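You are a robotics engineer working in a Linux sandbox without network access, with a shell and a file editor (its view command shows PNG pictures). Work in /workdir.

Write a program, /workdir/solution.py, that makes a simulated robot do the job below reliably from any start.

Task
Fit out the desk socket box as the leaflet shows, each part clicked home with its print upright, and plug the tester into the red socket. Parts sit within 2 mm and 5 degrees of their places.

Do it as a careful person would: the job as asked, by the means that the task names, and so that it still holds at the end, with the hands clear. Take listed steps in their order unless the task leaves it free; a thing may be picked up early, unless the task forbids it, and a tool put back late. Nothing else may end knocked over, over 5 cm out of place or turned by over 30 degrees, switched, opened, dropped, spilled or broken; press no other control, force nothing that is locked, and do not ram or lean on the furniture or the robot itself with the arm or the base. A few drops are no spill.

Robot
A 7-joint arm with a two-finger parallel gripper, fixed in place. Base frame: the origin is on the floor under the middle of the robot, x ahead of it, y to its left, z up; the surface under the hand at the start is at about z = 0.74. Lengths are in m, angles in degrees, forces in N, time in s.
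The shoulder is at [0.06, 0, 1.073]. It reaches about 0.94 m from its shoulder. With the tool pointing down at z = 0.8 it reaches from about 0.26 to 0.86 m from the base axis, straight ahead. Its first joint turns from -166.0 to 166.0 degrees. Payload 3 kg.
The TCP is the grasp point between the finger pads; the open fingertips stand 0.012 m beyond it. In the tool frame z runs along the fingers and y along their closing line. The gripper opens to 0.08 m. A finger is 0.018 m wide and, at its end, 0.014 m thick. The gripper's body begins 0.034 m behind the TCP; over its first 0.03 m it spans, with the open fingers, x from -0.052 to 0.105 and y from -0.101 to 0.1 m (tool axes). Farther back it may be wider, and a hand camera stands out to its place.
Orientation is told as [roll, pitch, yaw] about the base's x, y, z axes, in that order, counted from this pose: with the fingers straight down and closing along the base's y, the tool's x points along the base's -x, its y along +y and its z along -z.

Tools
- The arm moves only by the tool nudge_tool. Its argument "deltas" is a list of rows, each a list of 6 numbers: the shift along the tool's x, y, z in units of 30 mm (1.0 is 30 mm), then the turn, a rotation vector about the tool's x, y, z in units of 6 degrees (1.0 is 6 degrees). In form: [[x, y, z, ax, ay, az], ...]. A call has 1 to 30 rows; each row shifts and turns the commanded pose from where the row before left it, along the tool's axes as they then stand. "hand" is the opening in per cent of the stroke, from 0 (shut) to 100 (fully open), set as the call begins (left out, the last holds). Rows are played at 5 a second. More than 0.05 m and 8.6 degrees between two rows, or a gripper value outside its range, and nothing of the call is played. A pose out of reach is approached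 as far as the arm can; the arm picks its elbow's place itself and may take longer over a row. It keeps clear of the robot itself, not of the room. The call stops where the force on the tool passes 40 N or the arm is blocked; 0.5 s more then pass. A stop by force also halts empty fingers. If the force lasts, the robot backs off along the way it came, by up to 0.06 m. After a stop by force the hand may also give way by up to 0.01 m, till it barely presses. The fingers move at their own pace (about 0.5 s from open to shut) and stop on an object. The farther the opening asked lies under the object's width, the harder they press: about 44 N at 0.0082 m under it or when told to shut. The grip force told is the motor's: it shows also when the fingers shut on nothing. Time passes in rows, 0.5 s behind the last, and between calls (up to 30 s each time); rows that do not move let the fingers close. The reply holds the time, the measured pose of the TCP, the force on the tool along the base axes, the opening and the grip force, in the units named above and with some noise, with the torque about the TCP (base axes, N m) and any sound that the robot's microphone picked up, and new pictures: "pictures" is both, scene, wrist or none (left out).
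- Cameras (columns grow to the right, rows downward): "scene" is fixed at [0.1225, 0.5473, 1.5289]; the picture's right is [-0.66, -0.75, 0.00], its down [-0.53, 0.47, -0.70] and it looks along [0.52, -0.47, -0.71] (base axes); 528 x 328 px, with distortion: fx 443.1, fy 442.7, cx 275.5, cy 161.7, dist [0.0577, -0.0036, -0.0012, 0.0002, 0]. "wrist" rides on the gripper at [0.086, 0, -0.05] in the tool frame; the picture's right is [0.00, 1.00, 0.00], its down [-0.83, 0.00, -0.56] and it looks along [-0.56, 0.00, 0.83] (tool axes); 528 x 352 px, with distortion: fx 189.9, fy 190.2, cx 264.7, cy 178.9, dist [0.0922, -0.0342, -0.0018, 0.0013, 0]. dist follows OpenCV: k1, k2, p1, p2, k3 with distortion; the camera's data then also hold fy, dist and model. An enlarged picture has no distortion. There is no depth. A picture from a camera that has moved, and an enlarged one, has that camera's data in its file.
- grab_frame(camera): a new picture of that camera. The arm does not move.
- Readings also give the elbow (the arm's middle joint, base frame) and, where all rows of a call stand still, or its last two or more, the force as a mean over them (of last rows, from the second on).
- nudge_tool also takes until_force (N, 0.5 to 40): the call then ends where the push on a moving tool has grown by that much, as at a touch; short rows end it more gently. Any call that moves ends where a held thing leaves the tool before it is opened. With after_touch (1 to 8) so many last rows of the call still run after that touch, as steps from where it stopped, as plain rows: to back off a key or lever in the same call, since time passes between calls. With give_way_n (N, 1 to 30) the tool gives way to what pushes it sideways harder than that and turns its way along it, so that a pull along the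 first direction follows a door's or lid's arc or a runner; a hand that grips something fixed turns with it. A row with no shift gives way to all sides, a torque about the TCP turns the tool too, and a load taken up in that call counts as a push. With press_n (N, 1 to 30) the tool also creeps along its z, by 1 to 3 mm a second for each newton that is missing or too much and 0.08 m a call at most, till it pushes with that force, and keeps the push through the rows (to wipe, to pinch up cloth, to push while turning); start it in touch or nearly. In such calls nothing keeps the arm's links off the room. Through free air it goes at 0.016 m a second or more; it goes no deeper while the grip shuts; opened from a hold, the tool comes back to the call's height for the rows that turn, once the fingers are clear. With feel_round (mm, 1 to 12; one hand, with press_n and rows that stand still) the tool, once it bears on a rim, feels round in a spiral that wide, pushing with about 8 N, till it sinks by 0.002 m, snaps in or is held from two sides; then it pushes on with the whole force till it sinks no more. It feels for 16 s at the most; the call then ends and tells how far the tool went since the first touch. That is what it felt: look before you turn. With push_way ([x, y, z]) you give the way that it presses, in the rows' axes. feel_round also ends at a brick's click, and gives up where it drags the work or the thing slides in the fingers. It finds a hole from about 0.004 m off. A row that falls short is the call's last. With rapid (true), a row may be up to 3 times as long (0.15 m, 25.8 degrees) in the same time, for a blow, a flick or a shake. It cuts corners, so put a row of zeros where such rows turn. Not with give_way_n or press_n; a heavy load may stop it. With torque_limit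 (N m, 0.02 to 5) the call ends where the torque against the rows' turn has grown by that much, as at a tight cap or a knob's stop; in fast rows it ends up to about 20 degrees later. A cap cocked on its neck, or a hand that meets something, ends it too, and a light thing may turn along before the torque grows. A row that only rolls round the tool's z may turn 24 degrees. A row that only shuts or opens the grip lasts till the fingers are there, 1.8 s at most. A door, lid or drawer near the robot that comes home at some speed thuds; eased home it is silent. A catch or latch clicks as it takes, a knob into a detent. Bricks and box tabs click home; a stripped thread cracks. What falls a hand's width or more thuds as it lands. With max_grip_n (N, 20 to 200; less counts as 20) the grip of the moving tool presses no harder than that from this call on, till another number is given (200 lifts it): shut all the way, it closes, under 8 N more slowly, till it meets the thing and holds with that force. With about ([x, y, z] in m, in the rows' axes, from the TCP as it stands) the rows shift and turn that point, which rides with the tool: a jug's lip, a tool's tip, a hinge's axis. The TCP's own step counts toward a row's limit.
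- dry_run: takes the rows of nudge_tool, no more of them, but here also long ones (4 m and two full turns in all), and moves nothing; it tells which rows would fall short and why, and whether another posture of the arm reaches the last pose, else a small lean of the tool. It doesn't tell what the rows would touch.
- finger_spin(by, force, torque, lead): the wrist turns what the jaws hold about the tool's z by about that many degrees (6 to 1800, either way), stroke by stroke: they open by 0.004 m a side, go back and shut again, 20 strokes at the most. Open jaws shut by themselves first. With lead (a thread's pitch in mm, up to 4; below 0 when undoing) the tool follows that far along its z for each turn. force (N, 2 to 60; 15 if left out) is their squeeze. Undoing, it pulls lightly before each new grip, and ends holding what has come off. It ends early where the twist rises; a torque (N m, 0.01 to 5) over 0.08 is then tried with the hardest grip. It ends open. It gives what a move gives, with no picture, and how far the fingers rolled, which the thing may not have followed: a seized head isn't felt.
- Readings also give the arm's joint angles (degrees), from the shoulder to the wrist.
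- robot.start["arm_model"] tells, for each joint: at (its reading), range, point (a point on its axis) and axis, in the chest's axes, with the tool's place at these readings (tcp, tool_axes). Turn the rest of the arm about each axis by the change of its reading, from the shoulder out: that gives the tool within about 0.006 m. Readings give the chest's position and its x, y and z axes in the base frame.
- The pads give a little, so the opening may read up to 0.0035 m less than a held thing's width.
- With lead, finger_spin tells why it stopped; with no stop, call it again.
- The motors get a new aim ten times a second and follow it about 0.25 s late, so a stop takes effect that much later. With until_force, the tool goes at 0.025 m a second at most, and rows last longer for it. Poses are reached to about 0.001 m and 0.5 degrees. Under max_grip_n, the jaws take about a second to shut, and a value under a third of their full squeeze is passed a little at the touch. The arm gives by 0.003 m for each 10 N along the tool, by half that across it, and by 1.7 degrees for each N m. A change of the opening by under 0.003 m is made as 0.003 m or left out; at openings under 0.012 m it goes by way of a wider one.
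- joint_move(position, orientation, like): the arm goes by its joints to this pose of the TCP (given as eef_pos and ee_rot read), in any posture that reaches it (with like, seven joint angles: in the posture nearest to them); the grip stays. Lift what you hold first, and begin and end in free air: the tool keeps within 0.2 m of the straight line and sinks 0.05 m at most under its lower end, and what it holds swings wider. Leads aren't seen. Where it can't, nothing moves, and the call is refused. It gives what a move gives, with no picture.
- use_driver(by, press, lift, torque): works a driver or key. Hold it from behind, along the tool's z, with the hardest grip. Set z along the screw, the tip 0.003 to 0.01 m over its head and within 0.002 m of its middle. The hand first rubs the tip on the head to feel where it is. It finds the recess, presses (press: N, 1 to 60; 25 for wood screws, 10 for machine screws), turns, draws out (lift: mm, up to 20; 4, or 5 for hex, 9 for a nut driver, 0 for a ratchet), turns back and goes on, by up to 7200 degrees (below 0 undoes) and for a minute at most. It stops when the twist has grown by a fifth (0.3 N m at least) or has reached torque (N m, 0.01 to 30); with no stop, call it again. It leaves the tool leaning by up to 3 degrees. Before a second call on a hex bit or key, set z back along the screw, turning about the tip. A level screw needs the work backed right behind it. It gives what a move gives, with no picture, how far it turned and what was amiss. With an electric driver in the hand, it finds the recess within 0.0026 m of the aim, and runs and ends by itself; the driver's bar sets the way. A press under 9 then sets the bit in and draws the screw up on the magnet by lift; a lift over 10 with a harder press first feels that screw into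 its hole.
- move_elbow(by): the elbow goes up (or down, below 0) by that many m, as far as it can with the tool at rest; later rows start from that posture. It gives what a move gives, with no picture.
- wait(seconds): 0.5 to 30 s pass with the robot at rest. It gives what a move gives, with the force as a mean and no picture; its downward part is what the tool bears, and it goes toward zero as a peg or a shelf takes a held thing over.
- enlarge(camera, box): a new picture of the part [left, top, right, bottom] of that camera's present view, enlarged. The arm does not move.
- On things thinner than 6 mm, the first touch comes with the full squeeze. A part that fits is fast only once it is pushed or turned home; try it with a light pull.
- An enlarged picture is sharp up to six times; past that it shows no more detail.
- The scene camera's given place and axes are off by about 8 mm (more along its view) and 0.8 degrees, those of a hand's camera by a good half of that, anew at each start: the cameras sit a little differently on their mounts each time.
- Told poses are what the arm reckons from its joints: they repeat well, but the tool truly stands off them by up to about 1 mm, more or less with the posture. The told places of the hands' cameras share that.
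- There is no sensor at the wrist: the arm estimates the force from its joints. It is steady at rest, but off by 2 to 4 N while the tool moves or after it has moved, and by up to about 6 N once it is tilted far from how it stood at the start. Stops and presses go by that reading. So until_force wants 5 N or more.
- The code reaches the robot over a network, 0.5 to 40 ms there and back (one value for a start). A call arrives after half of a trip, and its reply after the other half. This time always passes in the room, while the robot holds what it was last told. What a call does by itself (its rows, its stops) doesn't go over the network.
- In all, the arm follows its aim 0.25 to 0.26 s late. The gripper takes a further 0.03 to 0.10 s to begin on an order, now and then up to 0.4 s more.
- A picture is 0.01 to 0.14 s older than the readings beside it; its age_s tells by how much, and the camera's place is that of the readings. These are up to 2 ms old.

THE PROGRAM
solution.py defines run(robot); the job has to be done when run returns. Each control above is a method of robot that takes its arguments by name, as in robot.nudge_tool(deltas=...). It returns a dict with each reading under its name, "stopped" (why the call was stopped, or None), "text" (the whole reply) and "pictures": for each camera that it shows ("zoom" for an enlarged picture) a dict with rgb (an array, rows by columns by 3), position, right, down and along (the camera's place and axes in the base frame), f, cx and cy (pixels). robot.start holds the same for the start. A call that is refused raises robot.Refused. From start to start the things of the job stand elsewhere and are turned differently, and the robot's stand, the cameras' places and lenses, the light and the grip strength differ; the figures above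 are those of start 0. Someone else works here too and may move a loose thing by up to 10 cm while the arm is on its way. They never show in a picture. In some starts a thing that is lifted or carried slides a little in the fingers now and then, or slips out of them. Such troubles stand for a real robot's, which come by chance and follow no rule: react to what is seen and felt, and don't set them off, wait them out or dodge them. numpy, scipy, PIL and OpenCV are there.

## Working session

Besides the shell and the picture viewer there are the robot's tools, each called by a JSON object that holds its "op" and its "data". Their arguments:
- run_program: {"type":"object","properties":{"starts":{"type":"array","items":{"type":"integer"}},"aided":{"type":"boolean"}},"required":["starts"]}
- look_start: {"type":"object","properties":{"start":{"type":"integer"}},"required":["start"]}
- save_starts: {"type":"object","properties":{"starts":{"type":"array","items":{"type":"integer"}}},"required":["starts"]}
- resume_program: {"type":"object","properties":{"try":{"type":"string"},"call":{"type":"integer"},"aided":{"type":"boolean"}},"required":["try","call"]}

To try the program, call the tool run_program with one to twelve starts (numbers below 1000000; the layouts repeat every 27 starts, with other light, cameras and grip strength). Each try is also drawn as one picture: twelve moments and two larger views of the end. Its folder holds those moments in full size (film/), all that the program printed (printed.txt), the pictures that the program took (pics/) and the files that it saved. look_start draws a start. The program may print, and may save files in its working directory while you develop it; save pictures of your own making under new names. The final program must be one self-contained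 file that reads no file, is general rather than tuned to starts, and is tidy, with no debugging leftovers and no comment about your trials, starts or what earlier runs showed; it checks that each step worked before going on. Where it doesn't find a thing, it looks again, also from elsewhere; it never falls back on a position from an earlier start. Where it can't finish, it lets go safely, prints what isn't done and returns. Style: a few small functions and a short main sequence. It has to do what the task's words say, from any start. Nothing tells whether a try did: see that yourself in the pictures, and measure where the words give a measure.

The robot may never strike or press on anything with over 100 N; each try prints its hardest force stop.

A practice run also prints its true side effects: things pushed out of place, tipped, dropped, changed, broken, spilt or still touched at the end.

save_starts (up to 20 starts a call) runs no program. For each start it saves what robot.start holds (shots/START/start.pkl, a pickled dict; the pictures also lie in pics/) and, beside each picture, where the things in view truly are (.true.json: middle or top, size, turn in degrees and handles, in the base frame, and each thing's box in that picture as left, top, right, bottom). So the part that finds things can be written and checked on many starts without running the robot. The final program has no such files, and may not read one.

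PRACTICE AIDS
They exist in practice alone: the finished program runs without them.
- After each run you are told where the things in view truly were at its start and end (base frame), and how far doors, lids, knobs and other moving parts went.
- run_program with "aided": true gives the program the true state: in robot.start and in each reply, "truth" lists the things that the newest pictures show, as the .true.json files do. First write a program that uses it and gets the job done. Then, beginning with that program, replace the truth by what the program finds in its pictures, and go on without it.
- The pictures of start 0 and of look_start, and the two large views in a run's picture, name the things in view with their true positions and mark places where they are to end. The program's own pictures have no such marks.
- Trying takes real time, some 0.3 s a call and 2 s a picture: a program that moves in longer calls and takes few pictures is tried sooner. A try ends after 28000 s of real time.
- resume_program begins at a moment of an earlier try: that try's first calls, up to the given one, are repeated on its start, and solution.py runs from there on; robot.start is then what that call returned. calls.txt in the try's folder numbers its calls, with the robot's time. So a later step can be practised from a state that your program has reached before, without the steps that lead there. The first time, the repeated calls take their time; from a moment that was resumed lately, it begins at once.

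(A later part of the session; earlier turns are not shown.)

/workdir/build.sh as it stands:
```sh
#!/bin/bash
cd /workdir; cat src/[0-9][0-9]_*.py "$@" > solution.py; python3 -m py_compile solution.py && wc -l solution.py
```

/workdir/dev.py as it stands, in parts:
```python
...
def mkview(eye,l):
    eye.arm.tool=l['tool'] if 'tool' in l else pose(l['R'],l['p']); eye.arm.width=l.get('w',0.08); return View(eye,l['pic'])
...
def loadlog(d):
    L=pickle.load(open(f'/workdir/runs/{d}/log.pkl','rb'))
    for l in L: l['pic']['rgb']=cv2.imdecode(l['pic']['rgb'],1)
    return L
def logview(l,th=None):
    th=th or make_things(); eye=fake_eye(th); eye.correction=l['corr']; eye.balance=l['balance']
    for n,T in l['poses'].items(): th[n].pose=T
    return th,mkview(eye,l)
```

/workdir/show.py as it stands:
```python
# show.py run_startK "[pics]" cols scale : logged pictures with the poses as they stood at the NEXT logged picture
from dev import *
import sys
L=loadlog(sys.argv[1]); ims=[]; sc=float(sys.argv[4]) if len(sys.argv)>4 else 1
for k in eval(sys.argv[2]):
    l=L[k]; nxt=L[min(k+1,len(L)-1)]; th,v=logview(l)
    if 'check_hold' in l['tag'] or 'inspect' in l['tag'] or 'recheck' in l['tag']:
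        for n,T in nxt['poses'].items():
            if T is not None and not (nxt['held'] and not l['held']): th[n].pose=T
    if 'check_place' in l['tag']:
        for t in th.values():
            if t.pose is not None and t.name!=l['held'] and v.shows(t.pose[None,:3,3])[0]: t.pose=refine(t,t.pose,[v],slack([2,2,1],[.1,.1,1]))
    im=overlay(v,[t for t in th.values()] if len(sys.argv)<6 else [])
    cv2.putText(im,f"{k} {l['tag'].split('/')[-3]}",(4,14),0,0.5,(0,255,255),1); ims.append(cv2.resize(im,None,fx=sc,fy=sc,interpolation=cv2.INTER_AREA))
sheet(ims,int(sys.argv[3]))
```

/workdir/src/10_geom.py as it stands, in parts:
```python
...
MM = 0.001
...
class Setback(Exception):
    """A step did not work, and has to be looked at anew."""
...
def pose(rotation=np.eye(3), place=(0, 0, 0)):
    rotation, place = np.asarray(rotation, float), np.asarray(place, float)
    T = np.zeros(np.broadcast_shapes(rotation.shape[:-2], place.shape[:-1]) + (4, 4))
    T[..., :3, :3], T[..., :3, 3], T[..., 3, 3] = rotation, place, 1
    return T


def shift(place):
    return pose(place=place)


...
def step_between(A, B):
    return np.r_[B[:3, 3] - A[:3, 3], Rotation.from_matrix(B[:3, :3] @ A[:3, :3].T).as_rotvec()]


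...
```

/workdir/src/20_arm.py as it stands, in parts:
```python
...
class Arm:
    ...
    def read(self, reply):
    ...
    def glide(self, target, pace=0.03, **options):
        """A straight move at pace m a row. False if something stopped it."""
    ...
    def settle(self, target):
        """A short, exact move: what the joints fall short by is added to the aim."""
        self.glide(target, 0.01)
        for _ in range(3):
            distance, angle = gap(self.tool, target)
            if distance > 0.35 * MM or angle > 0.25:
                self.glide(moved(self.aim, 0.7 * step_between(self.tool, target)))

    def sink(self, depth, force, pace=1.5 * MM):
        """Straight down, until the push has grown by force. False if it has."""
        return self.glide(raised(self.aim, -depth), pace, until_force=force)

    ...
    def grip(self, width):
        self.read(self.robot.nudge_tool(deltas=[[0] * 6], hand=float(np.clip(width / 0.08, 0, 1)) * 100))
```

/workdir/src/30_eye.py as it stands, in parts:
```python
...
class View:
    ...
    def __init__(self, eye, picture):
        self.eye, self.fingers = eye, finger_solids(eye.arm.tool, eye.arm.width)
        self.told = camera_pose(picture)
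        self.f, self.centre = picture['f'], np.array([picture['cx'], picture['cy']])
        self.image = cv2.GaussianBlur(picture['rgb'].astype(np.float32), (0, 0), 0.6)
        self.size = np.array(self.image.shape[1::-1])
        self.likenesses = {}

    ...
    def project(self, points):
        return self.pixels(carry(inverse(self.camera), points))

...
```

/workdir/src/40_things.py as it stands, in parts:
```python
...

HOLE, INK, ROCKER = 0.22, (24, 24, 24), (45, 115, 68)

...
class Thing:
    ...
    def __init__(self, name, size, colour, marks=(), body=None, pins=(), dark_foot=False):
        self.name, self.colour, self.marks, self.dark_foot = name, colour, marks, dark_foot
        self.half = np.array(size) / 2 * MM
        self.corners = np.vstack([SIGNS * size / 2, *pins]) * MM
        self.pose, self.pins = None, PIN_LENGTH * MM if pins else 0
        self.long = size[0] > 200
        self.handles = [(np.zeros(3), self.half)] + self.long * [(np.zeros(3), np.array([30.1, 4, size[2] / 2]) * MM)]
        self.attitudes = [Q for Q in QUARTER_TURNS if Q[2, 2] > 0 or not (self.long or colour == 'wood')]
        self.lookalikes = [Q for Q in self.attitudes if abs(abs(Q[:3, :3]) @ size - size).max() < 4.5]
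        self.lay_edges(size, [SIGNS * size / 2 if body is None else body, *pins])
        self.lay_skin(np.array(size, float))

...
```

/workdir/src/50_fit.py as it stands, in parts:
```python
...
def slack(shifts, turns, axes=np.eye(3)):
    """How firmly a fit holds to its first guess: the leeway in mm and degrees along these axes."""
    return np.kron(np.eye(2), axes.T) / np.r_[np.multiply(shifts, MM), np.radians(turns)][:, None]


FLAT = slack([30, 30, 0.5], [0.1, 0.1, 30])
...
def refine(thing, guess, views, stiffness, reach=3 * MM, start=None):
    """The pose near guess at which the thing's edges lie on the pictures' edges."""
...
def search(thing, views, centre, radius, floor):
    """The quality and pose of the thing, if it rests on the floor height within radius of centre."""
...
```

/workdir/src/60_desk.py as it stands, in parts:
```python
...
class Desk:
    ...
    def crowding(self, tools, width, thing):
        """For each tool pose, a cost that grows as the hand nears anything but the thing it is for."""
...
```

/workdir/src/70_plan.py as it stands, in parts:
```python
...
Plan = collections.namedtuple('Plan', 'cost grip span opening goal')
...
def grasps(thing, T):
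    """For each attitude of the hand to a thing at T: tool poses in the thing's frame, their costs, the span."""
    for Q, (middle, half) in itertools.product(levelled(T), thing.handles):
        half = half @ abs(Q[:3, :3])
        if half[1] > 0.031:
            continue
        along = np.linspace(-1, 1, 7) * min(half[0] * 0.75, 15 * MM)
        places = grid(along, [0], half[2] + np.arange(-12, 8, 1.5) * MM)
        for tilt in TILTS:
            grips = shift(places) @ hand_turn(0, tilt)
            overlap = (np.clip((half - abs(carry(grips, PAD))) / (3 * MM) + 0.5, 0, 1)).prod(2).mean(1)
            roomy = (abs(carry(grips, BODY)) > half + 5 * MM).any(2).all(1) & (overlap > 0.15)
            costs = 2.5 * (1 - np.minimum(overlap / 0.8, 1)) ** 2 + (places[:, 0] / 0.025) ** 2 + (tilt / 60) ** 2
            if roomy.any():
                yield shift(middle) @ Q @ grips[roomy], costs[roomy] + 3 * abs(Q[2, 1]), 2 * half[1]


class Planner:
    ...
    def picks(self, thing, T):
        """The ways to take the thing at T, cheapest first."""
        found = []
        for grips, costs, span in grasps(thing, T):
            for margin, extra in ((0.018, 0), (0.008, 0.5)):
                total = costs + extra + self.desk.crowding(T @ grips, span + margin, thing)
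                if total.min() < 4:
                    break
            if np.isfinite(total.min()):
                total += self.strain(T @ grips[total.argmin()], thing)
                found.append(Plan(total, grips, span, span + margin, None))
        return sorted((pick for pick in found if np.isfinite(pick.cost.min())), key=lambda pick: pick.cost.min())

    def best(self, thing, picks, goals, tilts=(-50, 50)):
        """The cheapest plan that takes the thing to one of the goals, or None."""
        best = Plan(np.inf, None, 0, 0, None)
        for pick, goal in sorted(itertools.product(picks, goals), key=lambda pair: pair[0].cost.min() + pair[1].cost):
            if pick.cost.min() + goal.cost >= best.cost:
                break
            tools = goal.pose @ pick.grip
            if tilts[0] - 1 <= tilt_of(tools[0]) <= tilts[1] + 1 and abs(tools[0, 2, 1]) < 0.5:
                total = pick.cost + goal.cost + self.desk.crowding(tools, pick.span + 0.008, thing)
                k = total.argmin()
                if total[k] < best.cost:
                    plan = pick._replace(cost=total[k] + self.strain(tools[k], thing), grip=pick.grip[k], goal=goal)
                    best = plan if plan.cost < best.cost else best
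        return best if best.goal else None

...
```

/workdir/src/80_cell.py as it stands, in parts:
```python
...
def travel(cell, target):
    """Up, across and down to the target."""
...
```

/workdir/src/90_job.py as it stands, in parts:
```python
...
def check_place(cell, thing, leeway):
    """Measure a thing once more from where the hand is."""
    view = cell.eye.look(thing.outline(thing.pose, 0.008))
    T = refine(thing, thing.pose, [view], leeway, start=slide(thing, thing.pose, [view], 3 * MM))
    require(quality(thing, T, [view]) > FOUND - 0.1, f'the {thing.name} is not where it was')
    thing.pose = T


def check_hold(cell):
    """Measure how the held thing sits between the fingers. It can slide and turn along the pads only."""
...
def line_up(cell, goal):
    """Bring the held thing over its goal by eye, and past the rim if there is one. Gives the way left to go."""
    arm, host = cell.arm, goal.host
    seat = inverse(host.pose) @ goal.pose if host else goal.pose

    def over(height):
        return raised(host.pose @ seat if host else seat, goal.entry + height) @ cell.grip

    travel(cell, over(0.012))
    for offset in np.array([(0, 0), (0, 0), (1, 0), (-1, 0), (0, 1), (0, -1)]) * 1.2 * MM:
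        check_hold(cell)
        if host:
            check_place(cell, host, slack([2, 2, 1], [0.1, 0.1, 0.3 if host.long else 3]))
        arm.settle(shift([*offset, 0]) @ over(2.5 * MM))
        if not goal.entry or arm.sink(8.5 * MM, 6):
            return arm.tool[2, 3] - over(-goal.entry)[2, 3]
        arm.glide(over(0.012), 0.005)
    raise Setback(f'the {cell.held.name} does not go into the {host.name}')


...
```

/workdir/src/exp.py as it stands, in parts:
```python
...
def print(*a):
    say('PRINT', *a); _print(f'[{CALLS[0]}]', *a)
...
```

View /workdir/tmp/m.png

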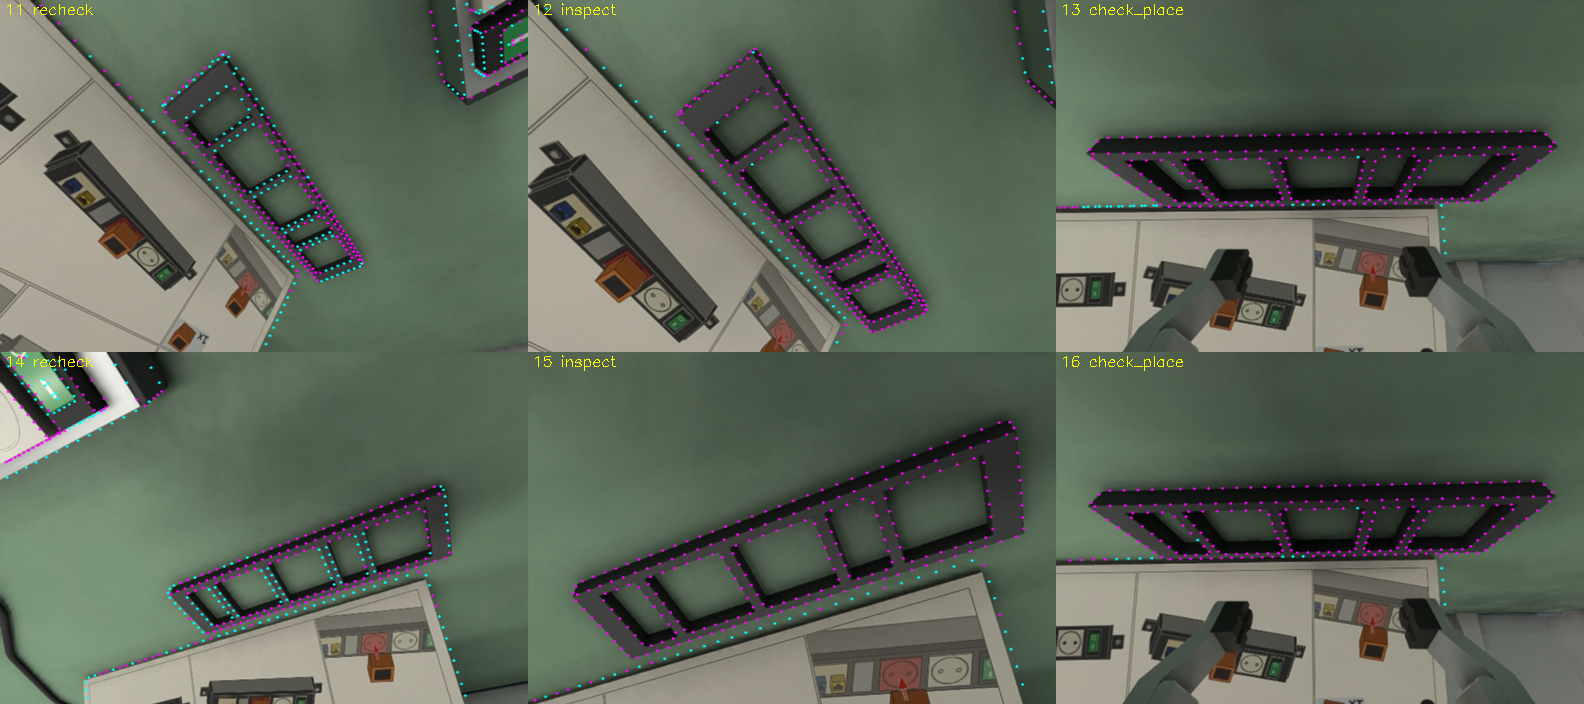

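```bash
cd /workdir && python3 - <<'E'
s=open('src/40_things.py').read()
s=s.replace("""        self.handles = [(np.zeros(3), self.half)] + self.long * [(np.zeros(3), np.array([30.1, 4, size[2] / 2]) * MM)]
""","""        self.handles = [(self.half, WIDE)] + self.long * [(np.array([30.1, 12, size[2] / 2]) * MM, NARROW)]
""")
s=s.replace("HOLE, INK, ROCKER =","WIDE, NARROW = 18 * MM, 8 * MM\nHOLE, INK, ROCKER =")
open('src/40_things.py','w').write(s)
s=open('src/70_plan.py').read()
s=s.replace("for Q, (middle, half) in itertools.product","for Q, (half, play) in itertools.product")
s=s.replace("yield shift(middle) @ Q @ grips[roomy], costs[roomy] + 3 * abs(Q[2, 1]), 2 * half[1]","yield Plan(costs[roomy] + 3 * abs(Q[2, 1]), Q @ grips[roomy], 2 * half[1], 2 * half[1] + play, None)")
s=s.replace('"""For each attitude of the hand to a thing at T: tool poses in the thing\'s frame, their costs, the span."""','"""For each attitude of the hand to a thing at T, a plan with a choice of grips: tool poses in its frame."""')
old=s[s.index("        for grips, costs, span in grasps"):s.index("        return sorted((pick")]
new='''        for pick in grasps(thing, T):
            for opening, extra in ((pick.opening, 0), (pick.span + NARROW, 0.5)):
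                total = pick.cost + extra + self.desk.crowding(T @ pick.grip, opening, thing)
                if total.min() < 4:
                    break
            if np.isfinite(total.min()):
                strain = self.strain(T @ pick.grip[total.argmin()], thing)
                found.append(pick._replace(cost=total + strain, opening=opening))
'''
s=s.replace(old,new).replace("pick.span + 0.008","pick.span + NARROW")
open('src/70_plan.py','w').write(s)
E
cat > t8.py <<'E'
from dev import *
for d in ['011_start0','011_start2','012_start0','013_start0']:
    L=loadlog(d)
    for k,l in enumerate(L[:-2]):
        if 'recheck' in l['tag']:
            th,v=logview(l); v2=mkview(v.eye,L[k+1]); c=v2.camera
            n=min((n for n,t in th.items() if t.pose is not None),key=lambda n:np.linalg.norm(v2.project(th[n].pose[None,:3,3])[0]-v2.size/2))
            T=L[k+2]['poses'][n]
            if T is None: continue
            a,b=[refine(th[n],T,[x],FLAT) for x in (v,v2)]
            print(d,k,n,(step_between(a,b)[:3]*1000).round(2),(step_between(v.told,v2.told)*1000).round(2),l['pic'].get('age_s'))
E
python3 t8.py | head -30; ./build.sh src/exp.py; cp runs/013_start0/state_bezel.pkl resume.pkl
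```

```text
011_start0 9 red [-0.01  0.36  0.11] [ 0.1  -0.1   0.    0.2   0.3  -0.34] 0.05
011_start0 14 white [-0.2   0.2   0.11] [ 0.1  -0.3  -0.1   0.2   0.19 -0.26] 0.05
011_start0 19 data [-0.09  0.4   0.09] [ 0.    0.    0.   -0.35 -0.59  0.17] 0.049
011_start0 28 charger [-0.02  0.4   0.02] [-0.1   0.    0.    0.12  0.24 -0.18] 0.049
011_start0 32 charger [-0.33  0.28  0.08] [ 0.    0.    0.   -0.01  0.07 -0.12] 0.039
011_start2 9 red [0.22 0.32 0.21] [ 0.1   0.    0.1   0.35  0.28 -0.38] 0.093
011_start2 14 white [ 0.41 -0.01  0.04] [ 0.    0.2   0.2   0.05 -0.32  0.19] 0.099
011_start2 18 white [-0.   -0.02 -0.15] [-0.1   0.    0.1  -0.28  0.    0.29] 0.088
011_start2 23 data [-0.18  0.07 -0.09] [ 0.3  -0.1   0.   -0.13  0.65  0.1 ] 0.086
011_start2 28 charger [0.23 0.25 0.12] [ 0.    0.    0.   -0.1   0.17  0.37] 0.076
012_start0 0 charger [0.13 0.35 0.1 ] [ 0.1  -0.1   0.   -0.05  0.36 -0.21] 0.042
012_start0 4 charger [-0.33  0.14  0.07] [ 0.    0.    0.    0.02  0.02 -0.29] 0.032
012_start0 9 charger [-0.38  0.01  0.08] [ 0.1  -0.1   0.3  -0.1  -0.31 -0.63] 0.043
012_start0 14 switch [-0.11 -0.14  0.29] [ 0.   -0.1  -0.1  -0.06  0.07 -0.46] 0.045
012_start0 19 switch [-0.36  0.14  0.12] [ 0.    0.   -0.1  -0.05  0.16 -0.22] 0.05
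012_start0 24 switch [-0.53 -0.16  0.14] [-0.1   0.1  -0.2   0.37  0.61 -0.47] 0.038
012_start0 29 yellow [-0.27 -0.02  0.07] [ 0.2  -0.4   0.   -0.43  0.34 -0.06] 0.048
012_start0 34 yellow [-0.29 -0.02 -0.05] [ 0.   -0.2  -0.1   0.37  0.06 -0.39] 0.034
012_start0 39 blue [0.15 0.54 0.26] [-0.1  -0.1   0.1  -0.11  0.46  0.63] 0.049
013_start0 0 blue [-0.14  0.42  0.23] [ 0.1  -0.1   0.   -0.36  1.18  0.57] 0.034
013_start0 6 blue [-0.45 -0.   -0.03] [ 0.1   0.2   0.1   0.22  0.11 -0.42] 0.029
013_start0 11 bezel [ 0.03 -0.28  0.13] [-0.1  -0.1  -0.3   0.12 -0.05  0.61] 0.048
013_start0 14 bezel [-0.19 -0.41 -0.23] [ 0.1   0.1   0.3  -0.07  0.25  0.62] 0.055
013_start0 17 bezel [-0.03  0.37  0.12] [-0.1   0.1   0.    0.05  0.35  0.28] 0.04
013_start0 20 bezel [0.15 0.18 0.16] [ 0.2  -0.1   0.7   0.46 -0.34  0.39] 0.054
013_start0 23 bezel [ 0.09 -0.12  0.09] [ 0.    0.1   0.   -0.24  0.6   0.78] 0.04
013_start0 26 bezel [-0.44 -0.51 -0.09] [ 0.1   0.2   0.2  -0.15  1.66 -0.53] 0.025
013_start0 29 bezel [ 0.62 -0.47  0.09] [-0.1   0.3   0.5   0.11 -0.27  0.56] 0.047
013_start0 32 bezel [-0.06  0.15  0.09] [ 0.    0.    0.   -0.09  0.73  0.62] 0.023
1462 solution.py
```

{"op": "resume_program", "data": {"try": "013_start0", "call": 401, "aided": true}}

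```text
start 0: the program ran to its end; ended at 538 s after 46 calls; force stops 0; side effects: sb bezel is still touched; picture: runs/014_start0/film.png
truly, at the start (base frame, m): white socket module middle [0.642, 0.388, 0.761], turned 168.0 degrees; red socket module middle [0.472, 0.25, 0.761], turned 83.0 degrees; switch module middle [0.74, 0.266, 0.751], turned 31.0 degrees; charger module middle [0.578, 0.148, 0.751], turned 102.0 degrees; data module middle [0.836, 0.106, 0.761], turned -99.0 degrees; yellow network jack middle [0.548, -0.067, 0.747], turned 144.0 degrees; blue network jack middle [0.488, 0.111, 0.747], turned -164.0 degrees; socket box bezel middle [0.844, 0.3, 0.746], turned 92.0 degrees; socket tester middle [0.731, -0.123, 0.757], turned -131.0 degrees
truly, at the end (base frame, m): white socket module middle [0.665, 0.198, 0.773], turned -90.0 degrees; red socket module middle [0.665, 0.145, 0.773], turned -90.0 degrees; switch module middle [0.665, 0.24, 0.774], turned -90.0 degrees; charger module middle [0.665, 0.103, 0.773], turned -90.0 degrees; data module middle [0.665, 0.061, 0.773], turned -90.0 degrees; yellow network jack middle [0.668, 0.073, 0.791], turned -90.0 degrees; blue network jack middle [0.668, 0.05, 0.791], turned -90.0 degrees; socket box bezel middle [0.664, 0.146, 0.812], turned -91.0 degrees; socket tester middle [0.731, -0.123, 0.757], turned -131.0 degrees; leaflet middle [0.994, 0.194, 0.873], turned -89.0 degrees
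[447] Setback: the box is not where it was.
n run
    fit(cell, name)
    ~~~^^^^^^^^^^^^
  File "solution.py", line 1432, in fit
    return _fit(cell, name)
  File "solution.py", line 1346, in fit
    recover(cell)
    ~~~~~~~^^^^^^
  File "solution.py", line 1323, in recover
    require(not cell.held, 'held')
    ~~~~~~~^^^^^^^^^^^^^^^^^^^^^^^
  File "solution.py", line 27, in require
    raise Setback(complaint)
<run_path>.Setback: held
```

```bash
cd /workdir && cat > t8.py <<'E'
from dev import *
R=[]
for d in ['011_start0','011_start2','012_start0']:
    L=loadlog(d)
    for k,l in enumerate(L[:-2]):
        if 'recheck' in l['tag']:
            th,v=logview(l); v2=mkview(v.eye,L[k+1]); c=v2.camera
            n=min((n for n,t in th.items() if t.pose is not None),key=lambda n:np.linalg.norm(v2.project(th[n].pose[None,:3,3])[0]-v2.size/2))
            T=L[k+2]['poses'][n]
            if T is None: continue
            a,b=[refine(th[n],T,[x],FLAT) for x in (v,v2)]
            dv=(v.project(a[None,:3,3])-v.project(b[None,:3,3]))[0]/(1-v.f/v2.f); R.append(dv)
print(np.array(R).mean(0),np.array(R).std(0), v.f, v2.f, v.centre, v.size)
E
python3 t8.py;  grep -v -E "settle|find_loose \(" runs/014_start0/trace.txt | grep -E "plan|check|pic" | cut -c1-170; python3 show.py 014_start0 "[2,3,6,7,8]" 3
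```

```text
[-0.371 -0.409] [0.305 0.266] 222.4 809.6 [248.9 202.6] [528 354]
[403] pic 0 recheck
[404] pic 1 inspect
[404] plan bezel cost 2.9 grip [0. 3. 12.] span 60 tilts 20 20 goal [0.477 0.403 0.745] (1.7s)
[408] pic 2 check_place
[408] check_place bezel: d[-1.4 -0. -0.1] tilt 0.2/0 yaw 91.7/92.0 z 0.746 q0.83 (0.1s)
[419] pic 3 check_hold
[419] check_hold bezel: d[-0.4 0.2 -0.7] tilt 0.3/0 yaw -120.3/-120.0 z 0.758 grip [0.1 4.9 12.2] q0.77 (0.1s)
[430] pic 4 recheck
[431] pic 5 inspect
[431] plan bezel cost 1.3 grip [0. 0. 9.] span 58 tilts -0 -0 goal [0.664 0.146 0.786] (0.7s)
[435] pic 6 check_place
[435] check_place bezel: d[-0.4 1.3 -0.] tilt 0.2/0 yaw -119.7/-120.0 z 0.746 q0.86 (0.1s)
[446] pic 7 check_hold
[446] check_hold bezel: d[-0.4 0.6 0.5] tilt 0.7/1 yaw -91.0/-91.0 z 0.812 grip [0.1 0.6 9.1] q0.82 (0.1s)
[447] pic 8 check_place
```

View /workdir/tmp/m.png

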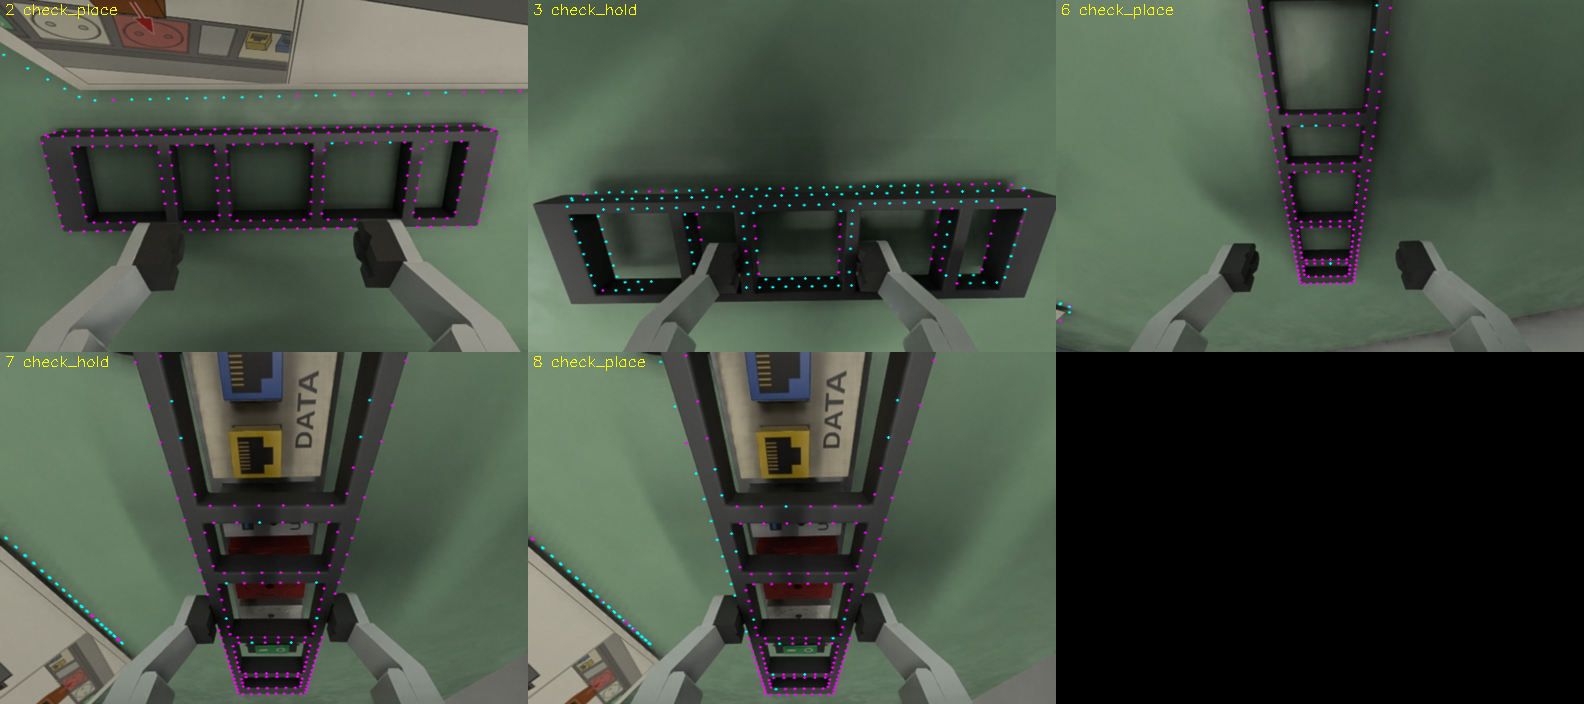

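```bash
cd /workdir && python3 - <<'E'
s=open('src/30_eye.py').read()
s=s.replace("np.array([picture['cx'], picture['cy']])\n","np.array([picture['cx'], picture['cy']]) - 0.5\n")
open('src/30_eye.py','w').write(s)
s=open('src/90_job.py').read()
old=s[s.index("    travel(cell, over(0.012))"):s.index("    raise Setback(f'the {cell.held.name} does not go")]
new='''    hides_host = host and cell.held.long
    for offset in np.array([(0, 0), (0, 0), (1, 0), (-1, 0), (0, 1), (0, -1)]) * 1.2 * MM:
        travel(cell, shift(-0.07 * host.pose[:3, 1]) @ over(0.035) if hides_host else over(0.012))
        check_hold(cell)
        if host:
            check_place(cell, host, slack([2, 2, 1], [0.1, 0.1, 0.3 if host.long else 3]))
        if hides_host:
            arm.glide(over(0.035))
        arm.settle(shift([*offset, 0]) @ over(2.5 * MM))
        if not goal.entry or arm.sink(8.5 * MM, 6):
            return arm.tool[2, 3] - over(-goal.entry)[2, 3]
'''
s=s.replace(old,new)
open('src/90_job.py','w').write(s)
E
./build.sh src/exp.py
```

```text
1464 solution.py
```

{"op": "run_program", "data": {"starts": [1,2,4,5], "aided": true}}

```text
start 1: the program ran to its end; ended at 699 s after 591 calls; force stops 0; side effects: sb bezel is still touched; picture: runs/015_start1/film.png
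truly, at the start (base frame, m): white socket module middle [0.796, 0.47, 0.761], turned -17.0 degrees; red socket module middle [0.584, 0.38, 0.761], turned 132.0 degrees; switch module middle [0.7, 0.362, 0.751], turned -131.0 degrees; charger module middle [0.5, 0.25, 0.751], turned 5.0 degrees; data module middle [0.421, -0.01, 0.761], turned 105.0 degrees; yellow network jack middle [0.468, -0.106, 0.747], turned 41.0 degrees; blue network jack middle [0.607, -0.123, 0.747], turned 143.0 degrees; socket box bezel middle [0.823, 0.219, 0.746], turned 87.0 degrees; socket tester middle [0.695, -0.106, 0.757], turned 130.0 degrees
truly, at the end (base frame, m): white socket module middle [0.665, 0.198, 0.773], turned -90.0 degrees; red socket module middle [0.665, 0.146, 0.774], turned -90.0 degrees; charger module middle [0.665, 0.103, 0.773], turned -90.0 degrees; data module middle [0.665, 0.062, 0.773], turned -90.0 degrees; yellow network jack middle [0.668, 0.073, 0.791], turned -90.0 degrees; blue network jack middle [0.668, 0.05, 0.791], turned -90.0 degrees; socket box bezel middle [0.595, 0.148, 0.835], turned -90.0 degrees; socket tester middle [0.695, -0.106, 0.757], turned 130.0 degrees; leaflet middle [0.998, 0.222, 0.873], turned -88.0 degrees
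[83] Setback: the arm was stopped: the held thing left the tool; the commanded pose is now the measured one.
[123] Setback: the data module is not where it seemed to be.
[139] Setback: the data module is not where it was.
[528] Setback: the bezel did not come up: stopped in row 4: the held thing left the tool; the commanded pose is now the measured one.
[591] Setback: the box is not where it was.
n run
    fit(cell, name)
    ~~~^^^^^^^^^^^^
  File "solution.py", line 1434, in fit
    return _fit(cell, name)
  File "solution.py", line 1348, in fit
    recover(cell)
    ~~~~~~~^^^^^^
  File "solution.py", line 1325, in recover
    require(not cell.held, 'held')
    ~~~~~~~^^^^^^^^^^^^^^^^^^^^^^^
  File "solution.py", line 27, in require
    raise Setback(complaint)
<run_path>.Setback: held

start 2: the program ran to its end; ended at 307 s after 244 calls; force stops 0; side effects: sb switch is still touched; picture: runs/015_start2/film.png
truly, at the start (base frame, m): white socket module middle [0.87, 0.31, 0.761], turned 172.0 degrees; red socket module middle [0.536, 0.191, 0.761], turned -126.0 degrees; switch module middle [0.507, 0.285, 0.751], turned -9.0 degrees; charger module middle [0.397, 0.267, 0.751], turned -25.0 degrees; data module middle [0.5, 0.06, 0.761], turned -145.0 degrees; yellow network jack middle [0.605, -0.132, 0.747], turned -127.0 degrees; blue network jack middle [0.716, -0.257, 0.747], turned 15.0 degrees; socket box bezel middle [0.758, 0.249, 0.746], turned -95.0 degrees; socket tester middle [0.788, -0.209, 0.757], turned 0.0 degrees
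truly, at the end (base frame, m): white socket module middle [0.665, 0.098, 0.773], turned 90.0 degrees; red socket module middle [0.665, 0.045, 0.773], turned 90.0 degrees; switch module middle [0.662, 0.14, 0.813], turned -90.0 degrees; charger module middle [0.665, 0.003, 0.773], turned -90.0 degrees; data module middle [0.665, -0.039, 0.773], turned -90.0 degrees; yellow network jack middle [0.605, -0.132, 0.747], turned -127.0 degrees; blue network jack middle [0.716, -0.257, 0.747], turned 15.0 degrees; socket box bezel middle [0.758, 0.249, 0.746], turned -95.0 degrees; socket tester middle [0.788, -0.209, 0.757], turned 0.0 degrees; leaflet middle [1.01, 0.058, 0.873], turned -91.0 degrees
[192] Setback: the arm was stopped: stopped in row 1: the held thing left the tool; the commanded pose is now the measured one.
[244] Setback: the box is not where it was.
n run
    fit(cell, name)
    ~~~^^^^^^^^^^^^
  File "solution.py", line 1434, in fit
    return _fit(cell, name)
  File "solution.py", line 1348, in fit
    recover(cell)
    ~~~~~~~^^^^^^
  File "solution.py", line 1325, in recover
    require(not cell.held, 'held')
    ~~~~~~~^^^^^^^^^^^^^^^^^^^^^^^
  File "solution.py", line 27, in require
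    raise Setback(complaint)
<run_path>.Setback: held

start 4: the program ran to its end; ended at 229 s after 179 calls; force stops 0; side effects: none; picture: runs/015_start4/film.png
truly, at the start (base frame, m): white socket module middle [0.247, 0.456, 0.761], turned 13.0 degrees; red socket module middle [0.187, 0.673, 0.761], turned -29.0 degrees; switch module middle [0.358, 0.531, 0.751], turned 141.0 degrees; charger module middle [0.474, 0.63, 0.751], turned 136.0 degrees; data module middle [0.495, 0.186, 0.761], turned -38.0 degrees; yellow network jack middle [0.592, 0.427, 0.747], turned 138.0 degrees; blue network jack middle [0.473, 0.448, 0.747], turned -56.0 degrees; socket box bezel middle [0.313, 0.81, 0.746], turned -21.0 degrees; socket tester middle [0.39, 0.393, 0.757], turned -175.0 degrees
truly, at the end (base frame, m): white socket module middle [0.401, 0.611, 0.774], turned 135.0 degrees; red socket module middle [0.438, 0.573, 0.773], turned -45.0 degrees; charger module middle [0.153, 0.57, 0.751], turned 179.0 degrees; yellow network jack middle [0.592, 0.427, 0.747], turned 138.0 degrees; socket box bezel middle [0.313, 0.81, 0.746], turned -21.0 degrees
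[48] Setback: the white socket is not where it was.
[65] Setback: the arm was stopped: stopped in row 2: the held thing left the tool; the commanded pose is now the measured one.
[179] Setback: the charger did not come up: stopped in row 4: the held thing left the tool; the commanded pose is now the measured one.
n run
    fit(cell, name)
    ~~~^^^^^^^^^^^^
  File "solution.py", line 1434, in fit
    return _fit(cell, name)
  File "solution.py", line 1348, in fit
    recover(cell)
    ~~~~~~~^^^^^^
  File "solution.py", line 1325, in recover
    require(not cell.held, 'held')
    ~~~~~~~^^^^^^^^^^^^^^^^^^^^^^^
  File "solution.py", line 27, in require
    raise Setback(complaint)
<run_path>.Setback: held

start 5: the program ran to its end; ended at 271 s after 206 calls; force stops 10, the hardest at 269 N; side effects: none; picture: runs/015_start5/film.png
truly, at the start (base frame, m): white socket module middle [0.477, 0.341, 0.761], turned -177.0 degrees; red socket module middle [0.353, 0.733, 0.761], turned -78.0 degrees; switch module middle [0.702, 0.461, 0.751], turned -63.0 degrees; charger module middle [0.242, 0.615, 0.751], turned -115.0 degrees; data module middle [0.761, 0.268, 0.761], turned -167.0 degrees; yellow network jack middle [0.609, 0.546, 0.747], turned -17.0 degrees; blue network jack middle [0.734, 0.358, 0.747], turned -10.0 degrees; socket box bezel middle [0.451, 0.591, 0.746], turned -112.0 degrees; socket tester middle [0.574, 0.263, 0.757], turned 3.0 degrees
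truly, at the end (base frame, m): white socket module middle [0.542, 0.469, 0.774], turned 135.0 degrees; red socket module middle [0.58, 0.431, 0.774], turned -45.0 degrees; switch module middle [0.702, 0.461, 0.751], turned -63.0 degrees; charger module middle [0.729, 0.145, 0.787], turned -79.0 degrees; data module middle [0.639, 0.372, 0.774], turned -45.0 degrees; yellow network jack middle [0.609, 0.546, 0.747], turned -17.0 degrees; blue network jack middle [0.734, 0.358, 0.747], turned -10.0 degrees; socket box bezel middle [0.451, 0.591, 0.746], turned -112.0 degrees; socket tester middle [0.574, 0.263, 0.757], turned 3.0 degrees
[154] Setback: the charger did not come up: stopped in row 4: the held thing left the tool; the commanded pose is now the measured one.
[164] Setback: no viewpoint is in reach.
[167] Setback: the charger is no longer where it was.
[182] Setback: the charger is not to be seen.
[192] Setback: no viewpoint is in reach.
[195] Setback: the charger is no longer where it was.
[205] Setback: no viewpoint is in reach.
st):
  File "solution.py", line 1457, in run
    _run(_Robot(robot, START[0]))
    ~~~~^^^^^^^^^^^^^^^^^^^^^^^^^
  File "solution.py", line 1357, in run
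    fit(cell, name)
    ~~~^^^^^^^^^^^^
  File "solution.py", line 1434, in fit
    return _fit(cell, name)
  File "solution.py", line 1349, in fit
    raise Setback(f'the {thing.name} is not fitted')
<run_path>.Setback: the charger is not fitted
```

```bash
cd /workdir && sed -n '/^\[14[0-9]\]/,/^\[169\]/p' runs/015_start5/trace.txt | grep -v -E "settle|find_loose \(" | cut -c1-220
```

```text
[140] set_down/let_go t183 [737.3 139. 834.6] err [-0.2 0.4 -0.9] [-0.07 -0.49 -0.04] F [-0.2 0.9 -0.1] w55.1 
[141] locate/inspect/go_to_any/travel t184 [737.2 139. 866.3] err [-0.3 0.4 -0.3] [-0.08 -0.09 0.42] F [-0.7 -0.8 0.6] w55.1 
[142] locate/inspect/go_to_any/travel/swing t186 [752.7 140. 913.3] err [0. 0. 0.] [0. 0. 0.] F [-1.9 0.2 0.8] w55.1 
[143] pic 32 recheck
[144] pic 33 inspect
[144] inspect charger: d[1.7 -0.8 -0.4] tilt 0.1/0 yaw -74.5/-75.0 z 0.787 q0.89 (0.3s)
[144] plan charger cost 0.8 grip [0. 0. 22.5] span 45 tilts -0 -0 goal [0.61 0.401 0.772] (0.6s)
[145] take/grip t187 [753.2 139.9 913.8] err [0.1 -0.2 0.1] [0.18 -0.07 0.15] F [-1.1 -0.1 0.5] w63.0 
[146] take/travel/swing t194 [736.6 147.1 859.1] err [0. 0. 0.] [0. 0. 0.] F [-0.4 1.3 0.5] w63.0 
[147] pic 34 check_place
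[147] check_place charger: d[0.9 -0.7 0.1] tilt 0.0/0 yaw -74.8/-75.0 z 0.787 q0.84 (0.0s)
[152] take/sink t199 [736.1 147.8 809.7] err [0. 0.4 0.1] [-0.07 0.06 -0.03] F [-1.7 1.5 1.8] w63.0 
[153] take/grip t201 [736. 147.8 809.7] err [-0.1 0.4 0.1] [-0.07 0.06 -0.03] F [-1.6 1.8 1.8] w44.3 
[154] take t202 [736.1 147.8 836.6] err [0. 0.4 -3.] [-0.05 -0.04 -0.03] F [-0.6 0.6 -1.1] w0.0 stopped in row 4: the held thing left the tool; the commande
[154] PRINT Setback: the charger did not come up: stopped in row 4: the held thing left the tool; the commanded pose is now the measured one.
[155] recover/grip t202 [736.1 147.9 836.6] err [0. 0.1 0.] [0. 0. 0.] F [-0.6 0.7 -1.4] w10.1 
[156] locate/survey/overview/go_to_any/travel/swing t205 [415.6 554.9 1183.9] err [0. 0. 0.] [0. 0. 0.] F [-0.7 -0.3 1.5] w10.1 
[157] pic 35 survey
[158] locate/survey/overview/go_to_any/travel/swing t207 [563.2 409.3 1183.1] err [0. 0. 0.] [0. 0. 0.] F [-1.1 0.9 -0.2] w10.1 
[159] pic 36 survey
[160] locate/survey/overview/go_to_any/travel/swing t209 [656.8 226.3 1181.7] err [0. 0. 0.] [0. 0. 0.] F [-0.1 0.6 0.1] w10.1 
[161] pic 37 survey
[161] find_loose charger: d[-693.1 665.9 -37.1] tilt 90.0/0 yaw 12.7/-79.0 z 0.787 (1.4s)
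[162] locate/inspect/go_to_any/travel/swing t213 [59.9 763.4 874.6] err [0. 0. 0.] [0. 0. 0.] F [-1. 0.3 0.] w10.1 the force on the tool passed its limit at 72 N (the readings
[163] locate/inspect/go_to_any/travel/swing t215 [55.8 783.1 874.5] err [0. 0. 0.] [0. 0. 0.] F [1. -4.7 2.4] w10.1 the force on the tool passed its limit at 91 N (the readings
[164] locate/inspect/go_to_any/travel/swing t216 [64.4 792.7 877.6] err [0. 0. 0.] [0. 0. 0.] F [1.7 -8.2 4.] w10.1 the force on the tool passed its limit at 44 N (the readings
[164] PRINT Setback: no viewpoint is in reach.
[165] recover/grip t218 [65.5 792.5 877.4] err [1.1 -0.2 -0.2] [-0.77 -0.65 -0.27] F [-0.7 -0.5 0.6] w20.2 
[166] locate/inspect/go_to_any/travel/swing t220 [53.1 761.2 866.4] err [0. 0. 0.] [0. 0. 0.] F [16.2 -5.9 -2.7] w20.2 
[167] pic 38 recheck
[167] find_loose charger:None (0.3s)
[167] PRINT Setback: the charger is no longer where it was.
[168] recover/grip t222 [52.3 760.9 866.2] err [8.6 -1.7 -2.5] [0.43 0.97 0.87] F [0. -0.8 -0.1] w29.9 
[169] locate/survey/overview/go_to_any/travel/swing t225 [415.9 555.1 1183.2] err [0. 0. 0.] [0. 0. 0.] F [-1.3 1.6 -0.6] w29.9 
```

View /workdir/runs/015_start5/film.png

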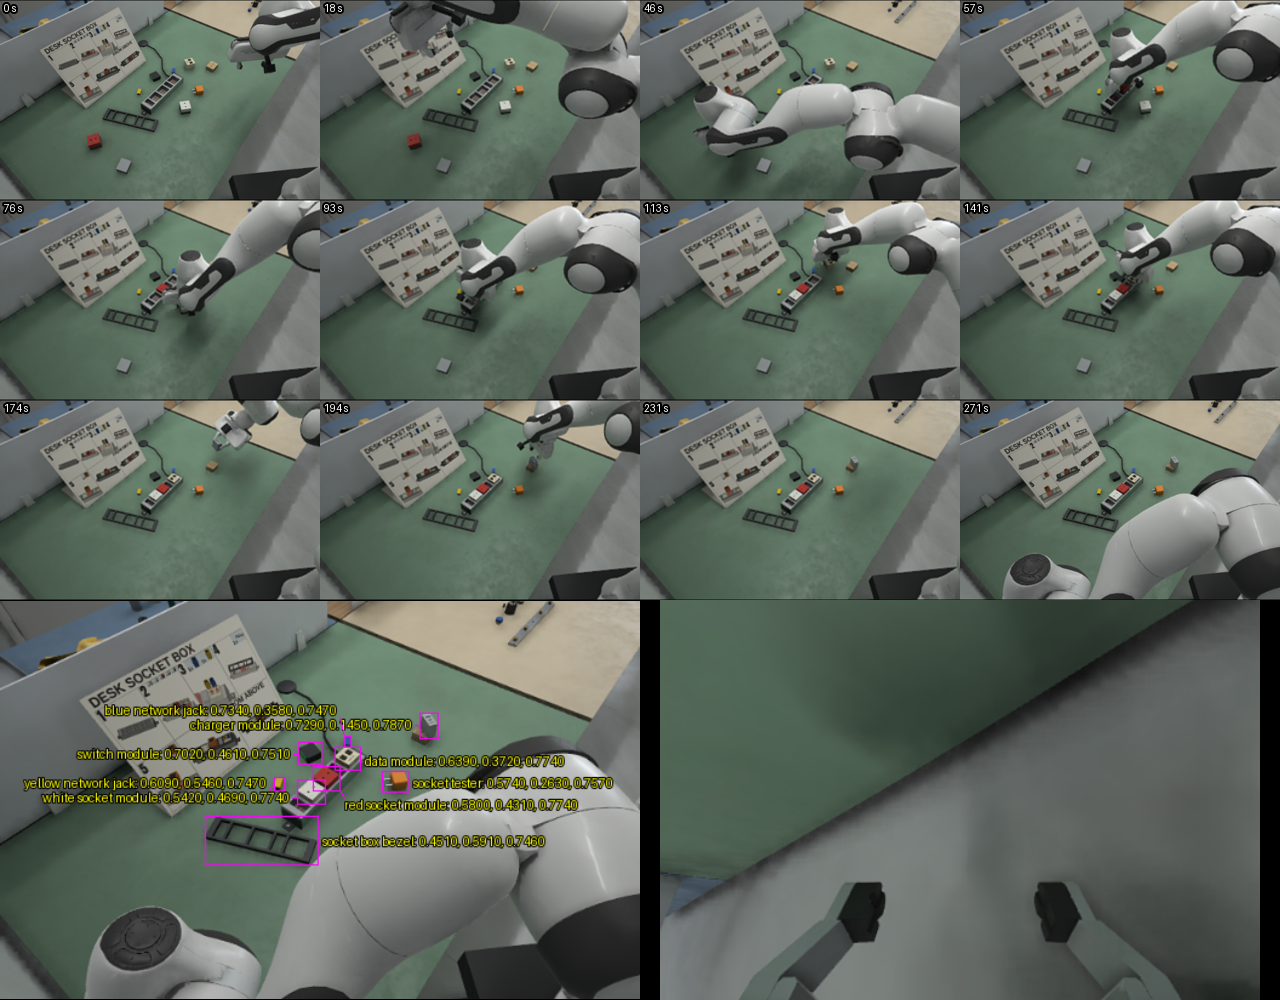

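```bash
cd /workdir && cat > slides.py <<'E'
import re,sys,glob,numpy as np
for f in sorted(sum([glob.glob(f'runs/{r}_start*/trace.txt') for r in sys.argv[1:]],[])):
    out=[];g=None
    for l in open(f):
        m=re.search(r'plan (\w+).* grip \[(.*?)\] span (\d+) tilts (\S+)',l)
        if m: g=np.array(m[2].split(),float); n=m[1]; t=m[4]
        m=re.search(r'check_hold .* grip \[(.*?)\]',l)
        if m and g is not None:
            d=np.array(m[1].split(),float)-g; out.append(f'{n}@{t}:{np.linalg.norm(d):.1f}'); g=None
        if 'PRINT' in l and 'left the tool' in l: out.append(f'{n}@{t}:DROP')
    print(f.split('/')[1],' '.join(out))
E
python3 slides.py 011 012 013 014 015; grep -B4 -h "held thing left" runs/015_start{1,2,4}/trace.txt | grep -v PRINT | grep -v settle | cut -c1-150
```

```text
011_start0 red@-0:1.8 white@0:2.2 data@0:1.6 charger@0:0.5 charger@45:1.7
011_start2 red@-0:2.4 white@30:0.9 white@-0:0.9 data@0:0.9 charger@45:2.0
012_start0 charger@0:0.7 charger@40:1.5 charger@0:4.9 switch@-10:1.8 switch@40:1.9 switch@0:1.3 yellow@40:2.3 yellow@0:1.5 blue@40:DROP
013_start0 blue@40:1.6 blue@0:1.3
014_start0 bezel@20:1.9 bezel@-0:0.6
015_start1 red@-0:2.0 white@45:0.6 white@0:DROP white@-0:1.1 data@10:0.9 charger@40:0.6 charger@0:0.8 switch@0:4.8 switch@40:1.7 switch@-0:8.5 yellow@-0:1.3 yellow@45:1.2 yellow@0:1.3 blue@0:1.1 blue@45:2.5 blue@-0:0.9 bezel@0:DROP bezel@0:5.1 bezel@-0:0.7
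015_start2 red@-0:1.8 white@30:0.8 white@0:1.3 data@0:1.0 charger@45:1.5 charger@-0:1.0 switch@45:DROP switch@40:0.5 switch@-0:1.1
015_start4 red@0:0.7 white@-0:DROP white@0:1.3 data@0:0.7 charger@10:0.8 charger@40:DROP
015_start5 red@-0:1.1 white@-0:1.2 data@0:1.9 charger@40:1.6 charger@-0:DROP
[79] take/sink t109 [417.5 455.6 783.2] err [0. -0.2 0.2] [-0.02 0.14 -0.19] F [1.4 1.7 0.4] w62.9 
[80] take/grip t110 [417.5 455.5 783.2] err [0. -0.3 0.2] [-0.02 0.14 -0.19] F [1.4 1.8 0.8] w44.5 
[81] take t111 [417.1 455.5 812.7] err [-0.4 -0.3 -0.3] [-0.07 0.23 -0.19] F [0. 0.8 -0.8] w44.5 
[82] line_up/travel t112 [417.7 455.4 868.1] err [0.2 -0.4 1.] [-0.02 0.14 -0.19] F [0. 1.1 -1.3] w44.5 
[83] line_up/travel/swing t114 [605.6 292.1 867.4] err [0. 0. 0.] [0. 0. 0.] F [5.7 -7.5 -0.6] w0.0 the held thing left the tool; the commanded pose i
--
[526] take/sink t630 [823.9 219.5 755.6] err [0.2 0.1 0.6] [-0.16 0.31 0.31] F [-0.3 0.2 1.5] w68.0 
[527] take/grip t631 [823.9 219.5 755.5] err [0.2 0.1 0.5] [-0.16 0.31 -0.09] F [0.3 1.2 1.3] w59.2 
[528] take t633 [823.7 219.9 786.2] err [0. 0.5 1.2] [-0.17 0.11 -0.19] F [0.6 -1.1 -0.9] w0.0 stopped in row 4: the held thing left the tool; the com
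--
[189] take/sink t244 [497.6 287.1 761.2] err [-0. 0. -0.2] [-0.08 -0.06 0.] F [0.3 3.1 1.4] w63.2 
[190] take/grip t246 [497.6 287. 760.9] err [-0. -0.1 -0.5] [-0.08 -0.06 0.1] F [0.5 3. 1.5] w45.0 
[191] take t247 [497.2 286.6 790.9] err [-0.4 -0.5 -0.5] [-0.08 -0.06 0.1] F [2. 1.8 -0.2] w45.0 
[192] set_down/line_up/travel t248 [496.8 286.7 808.3] err [-0.8 -0.4 -71.1] [-0.06 0.04 0.1] F [1.4 2.5 -0.5] w0.0 stopped in row 1: the held thing l
--
[62] take/sink t86 [194.2 385.3 784.2] err [0.2 0.9 0.3] [-0.04 0.08 0.28] F [1.7 1.2 -0.3] w62.6 
[63] take/grip t88 [194. 384.4 784.3] err [-0. -0. 0.4] [-0.04 0.08 0.28] F [0.6 0.2 -1.3] w44.7 
[64] take t89 [193.9 384.6 814.6] err [-0.1 0.2 0.7] [-0.13 0.06 0.28] F [1.7 -1.2 -2.1] w44.7 
[65] line_up/travel t90 [194. 384.5 869.4] err [-0. 0.1 0.7] [0.08 0. 0.18] F [1.6 -0.5 -2.1] w0.0 stopped in row 2: the held thing left the tool; the
--
[177] take/sink t226 [171.6 571.6 761.2] err [-0.3 0.2 0.] [0.11 0.14 0.18] F [1.7 0.3 -2.7] w63.1 
[178] take/grip t228 [171.6 571.6 761.2] err [-0.3 0.2 0.] [0.11 0.14 0.18] F [1.7 0.2 -2.8] w44.9 
[179] take t229 [171. 571.3 791.] err [-0.9 -0.1 -0.2] [0.19 0.14 0.12] F [1.9 -0.5 -4.5] w35.0 stopped in row 4: the held thing left the tool; the co
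```

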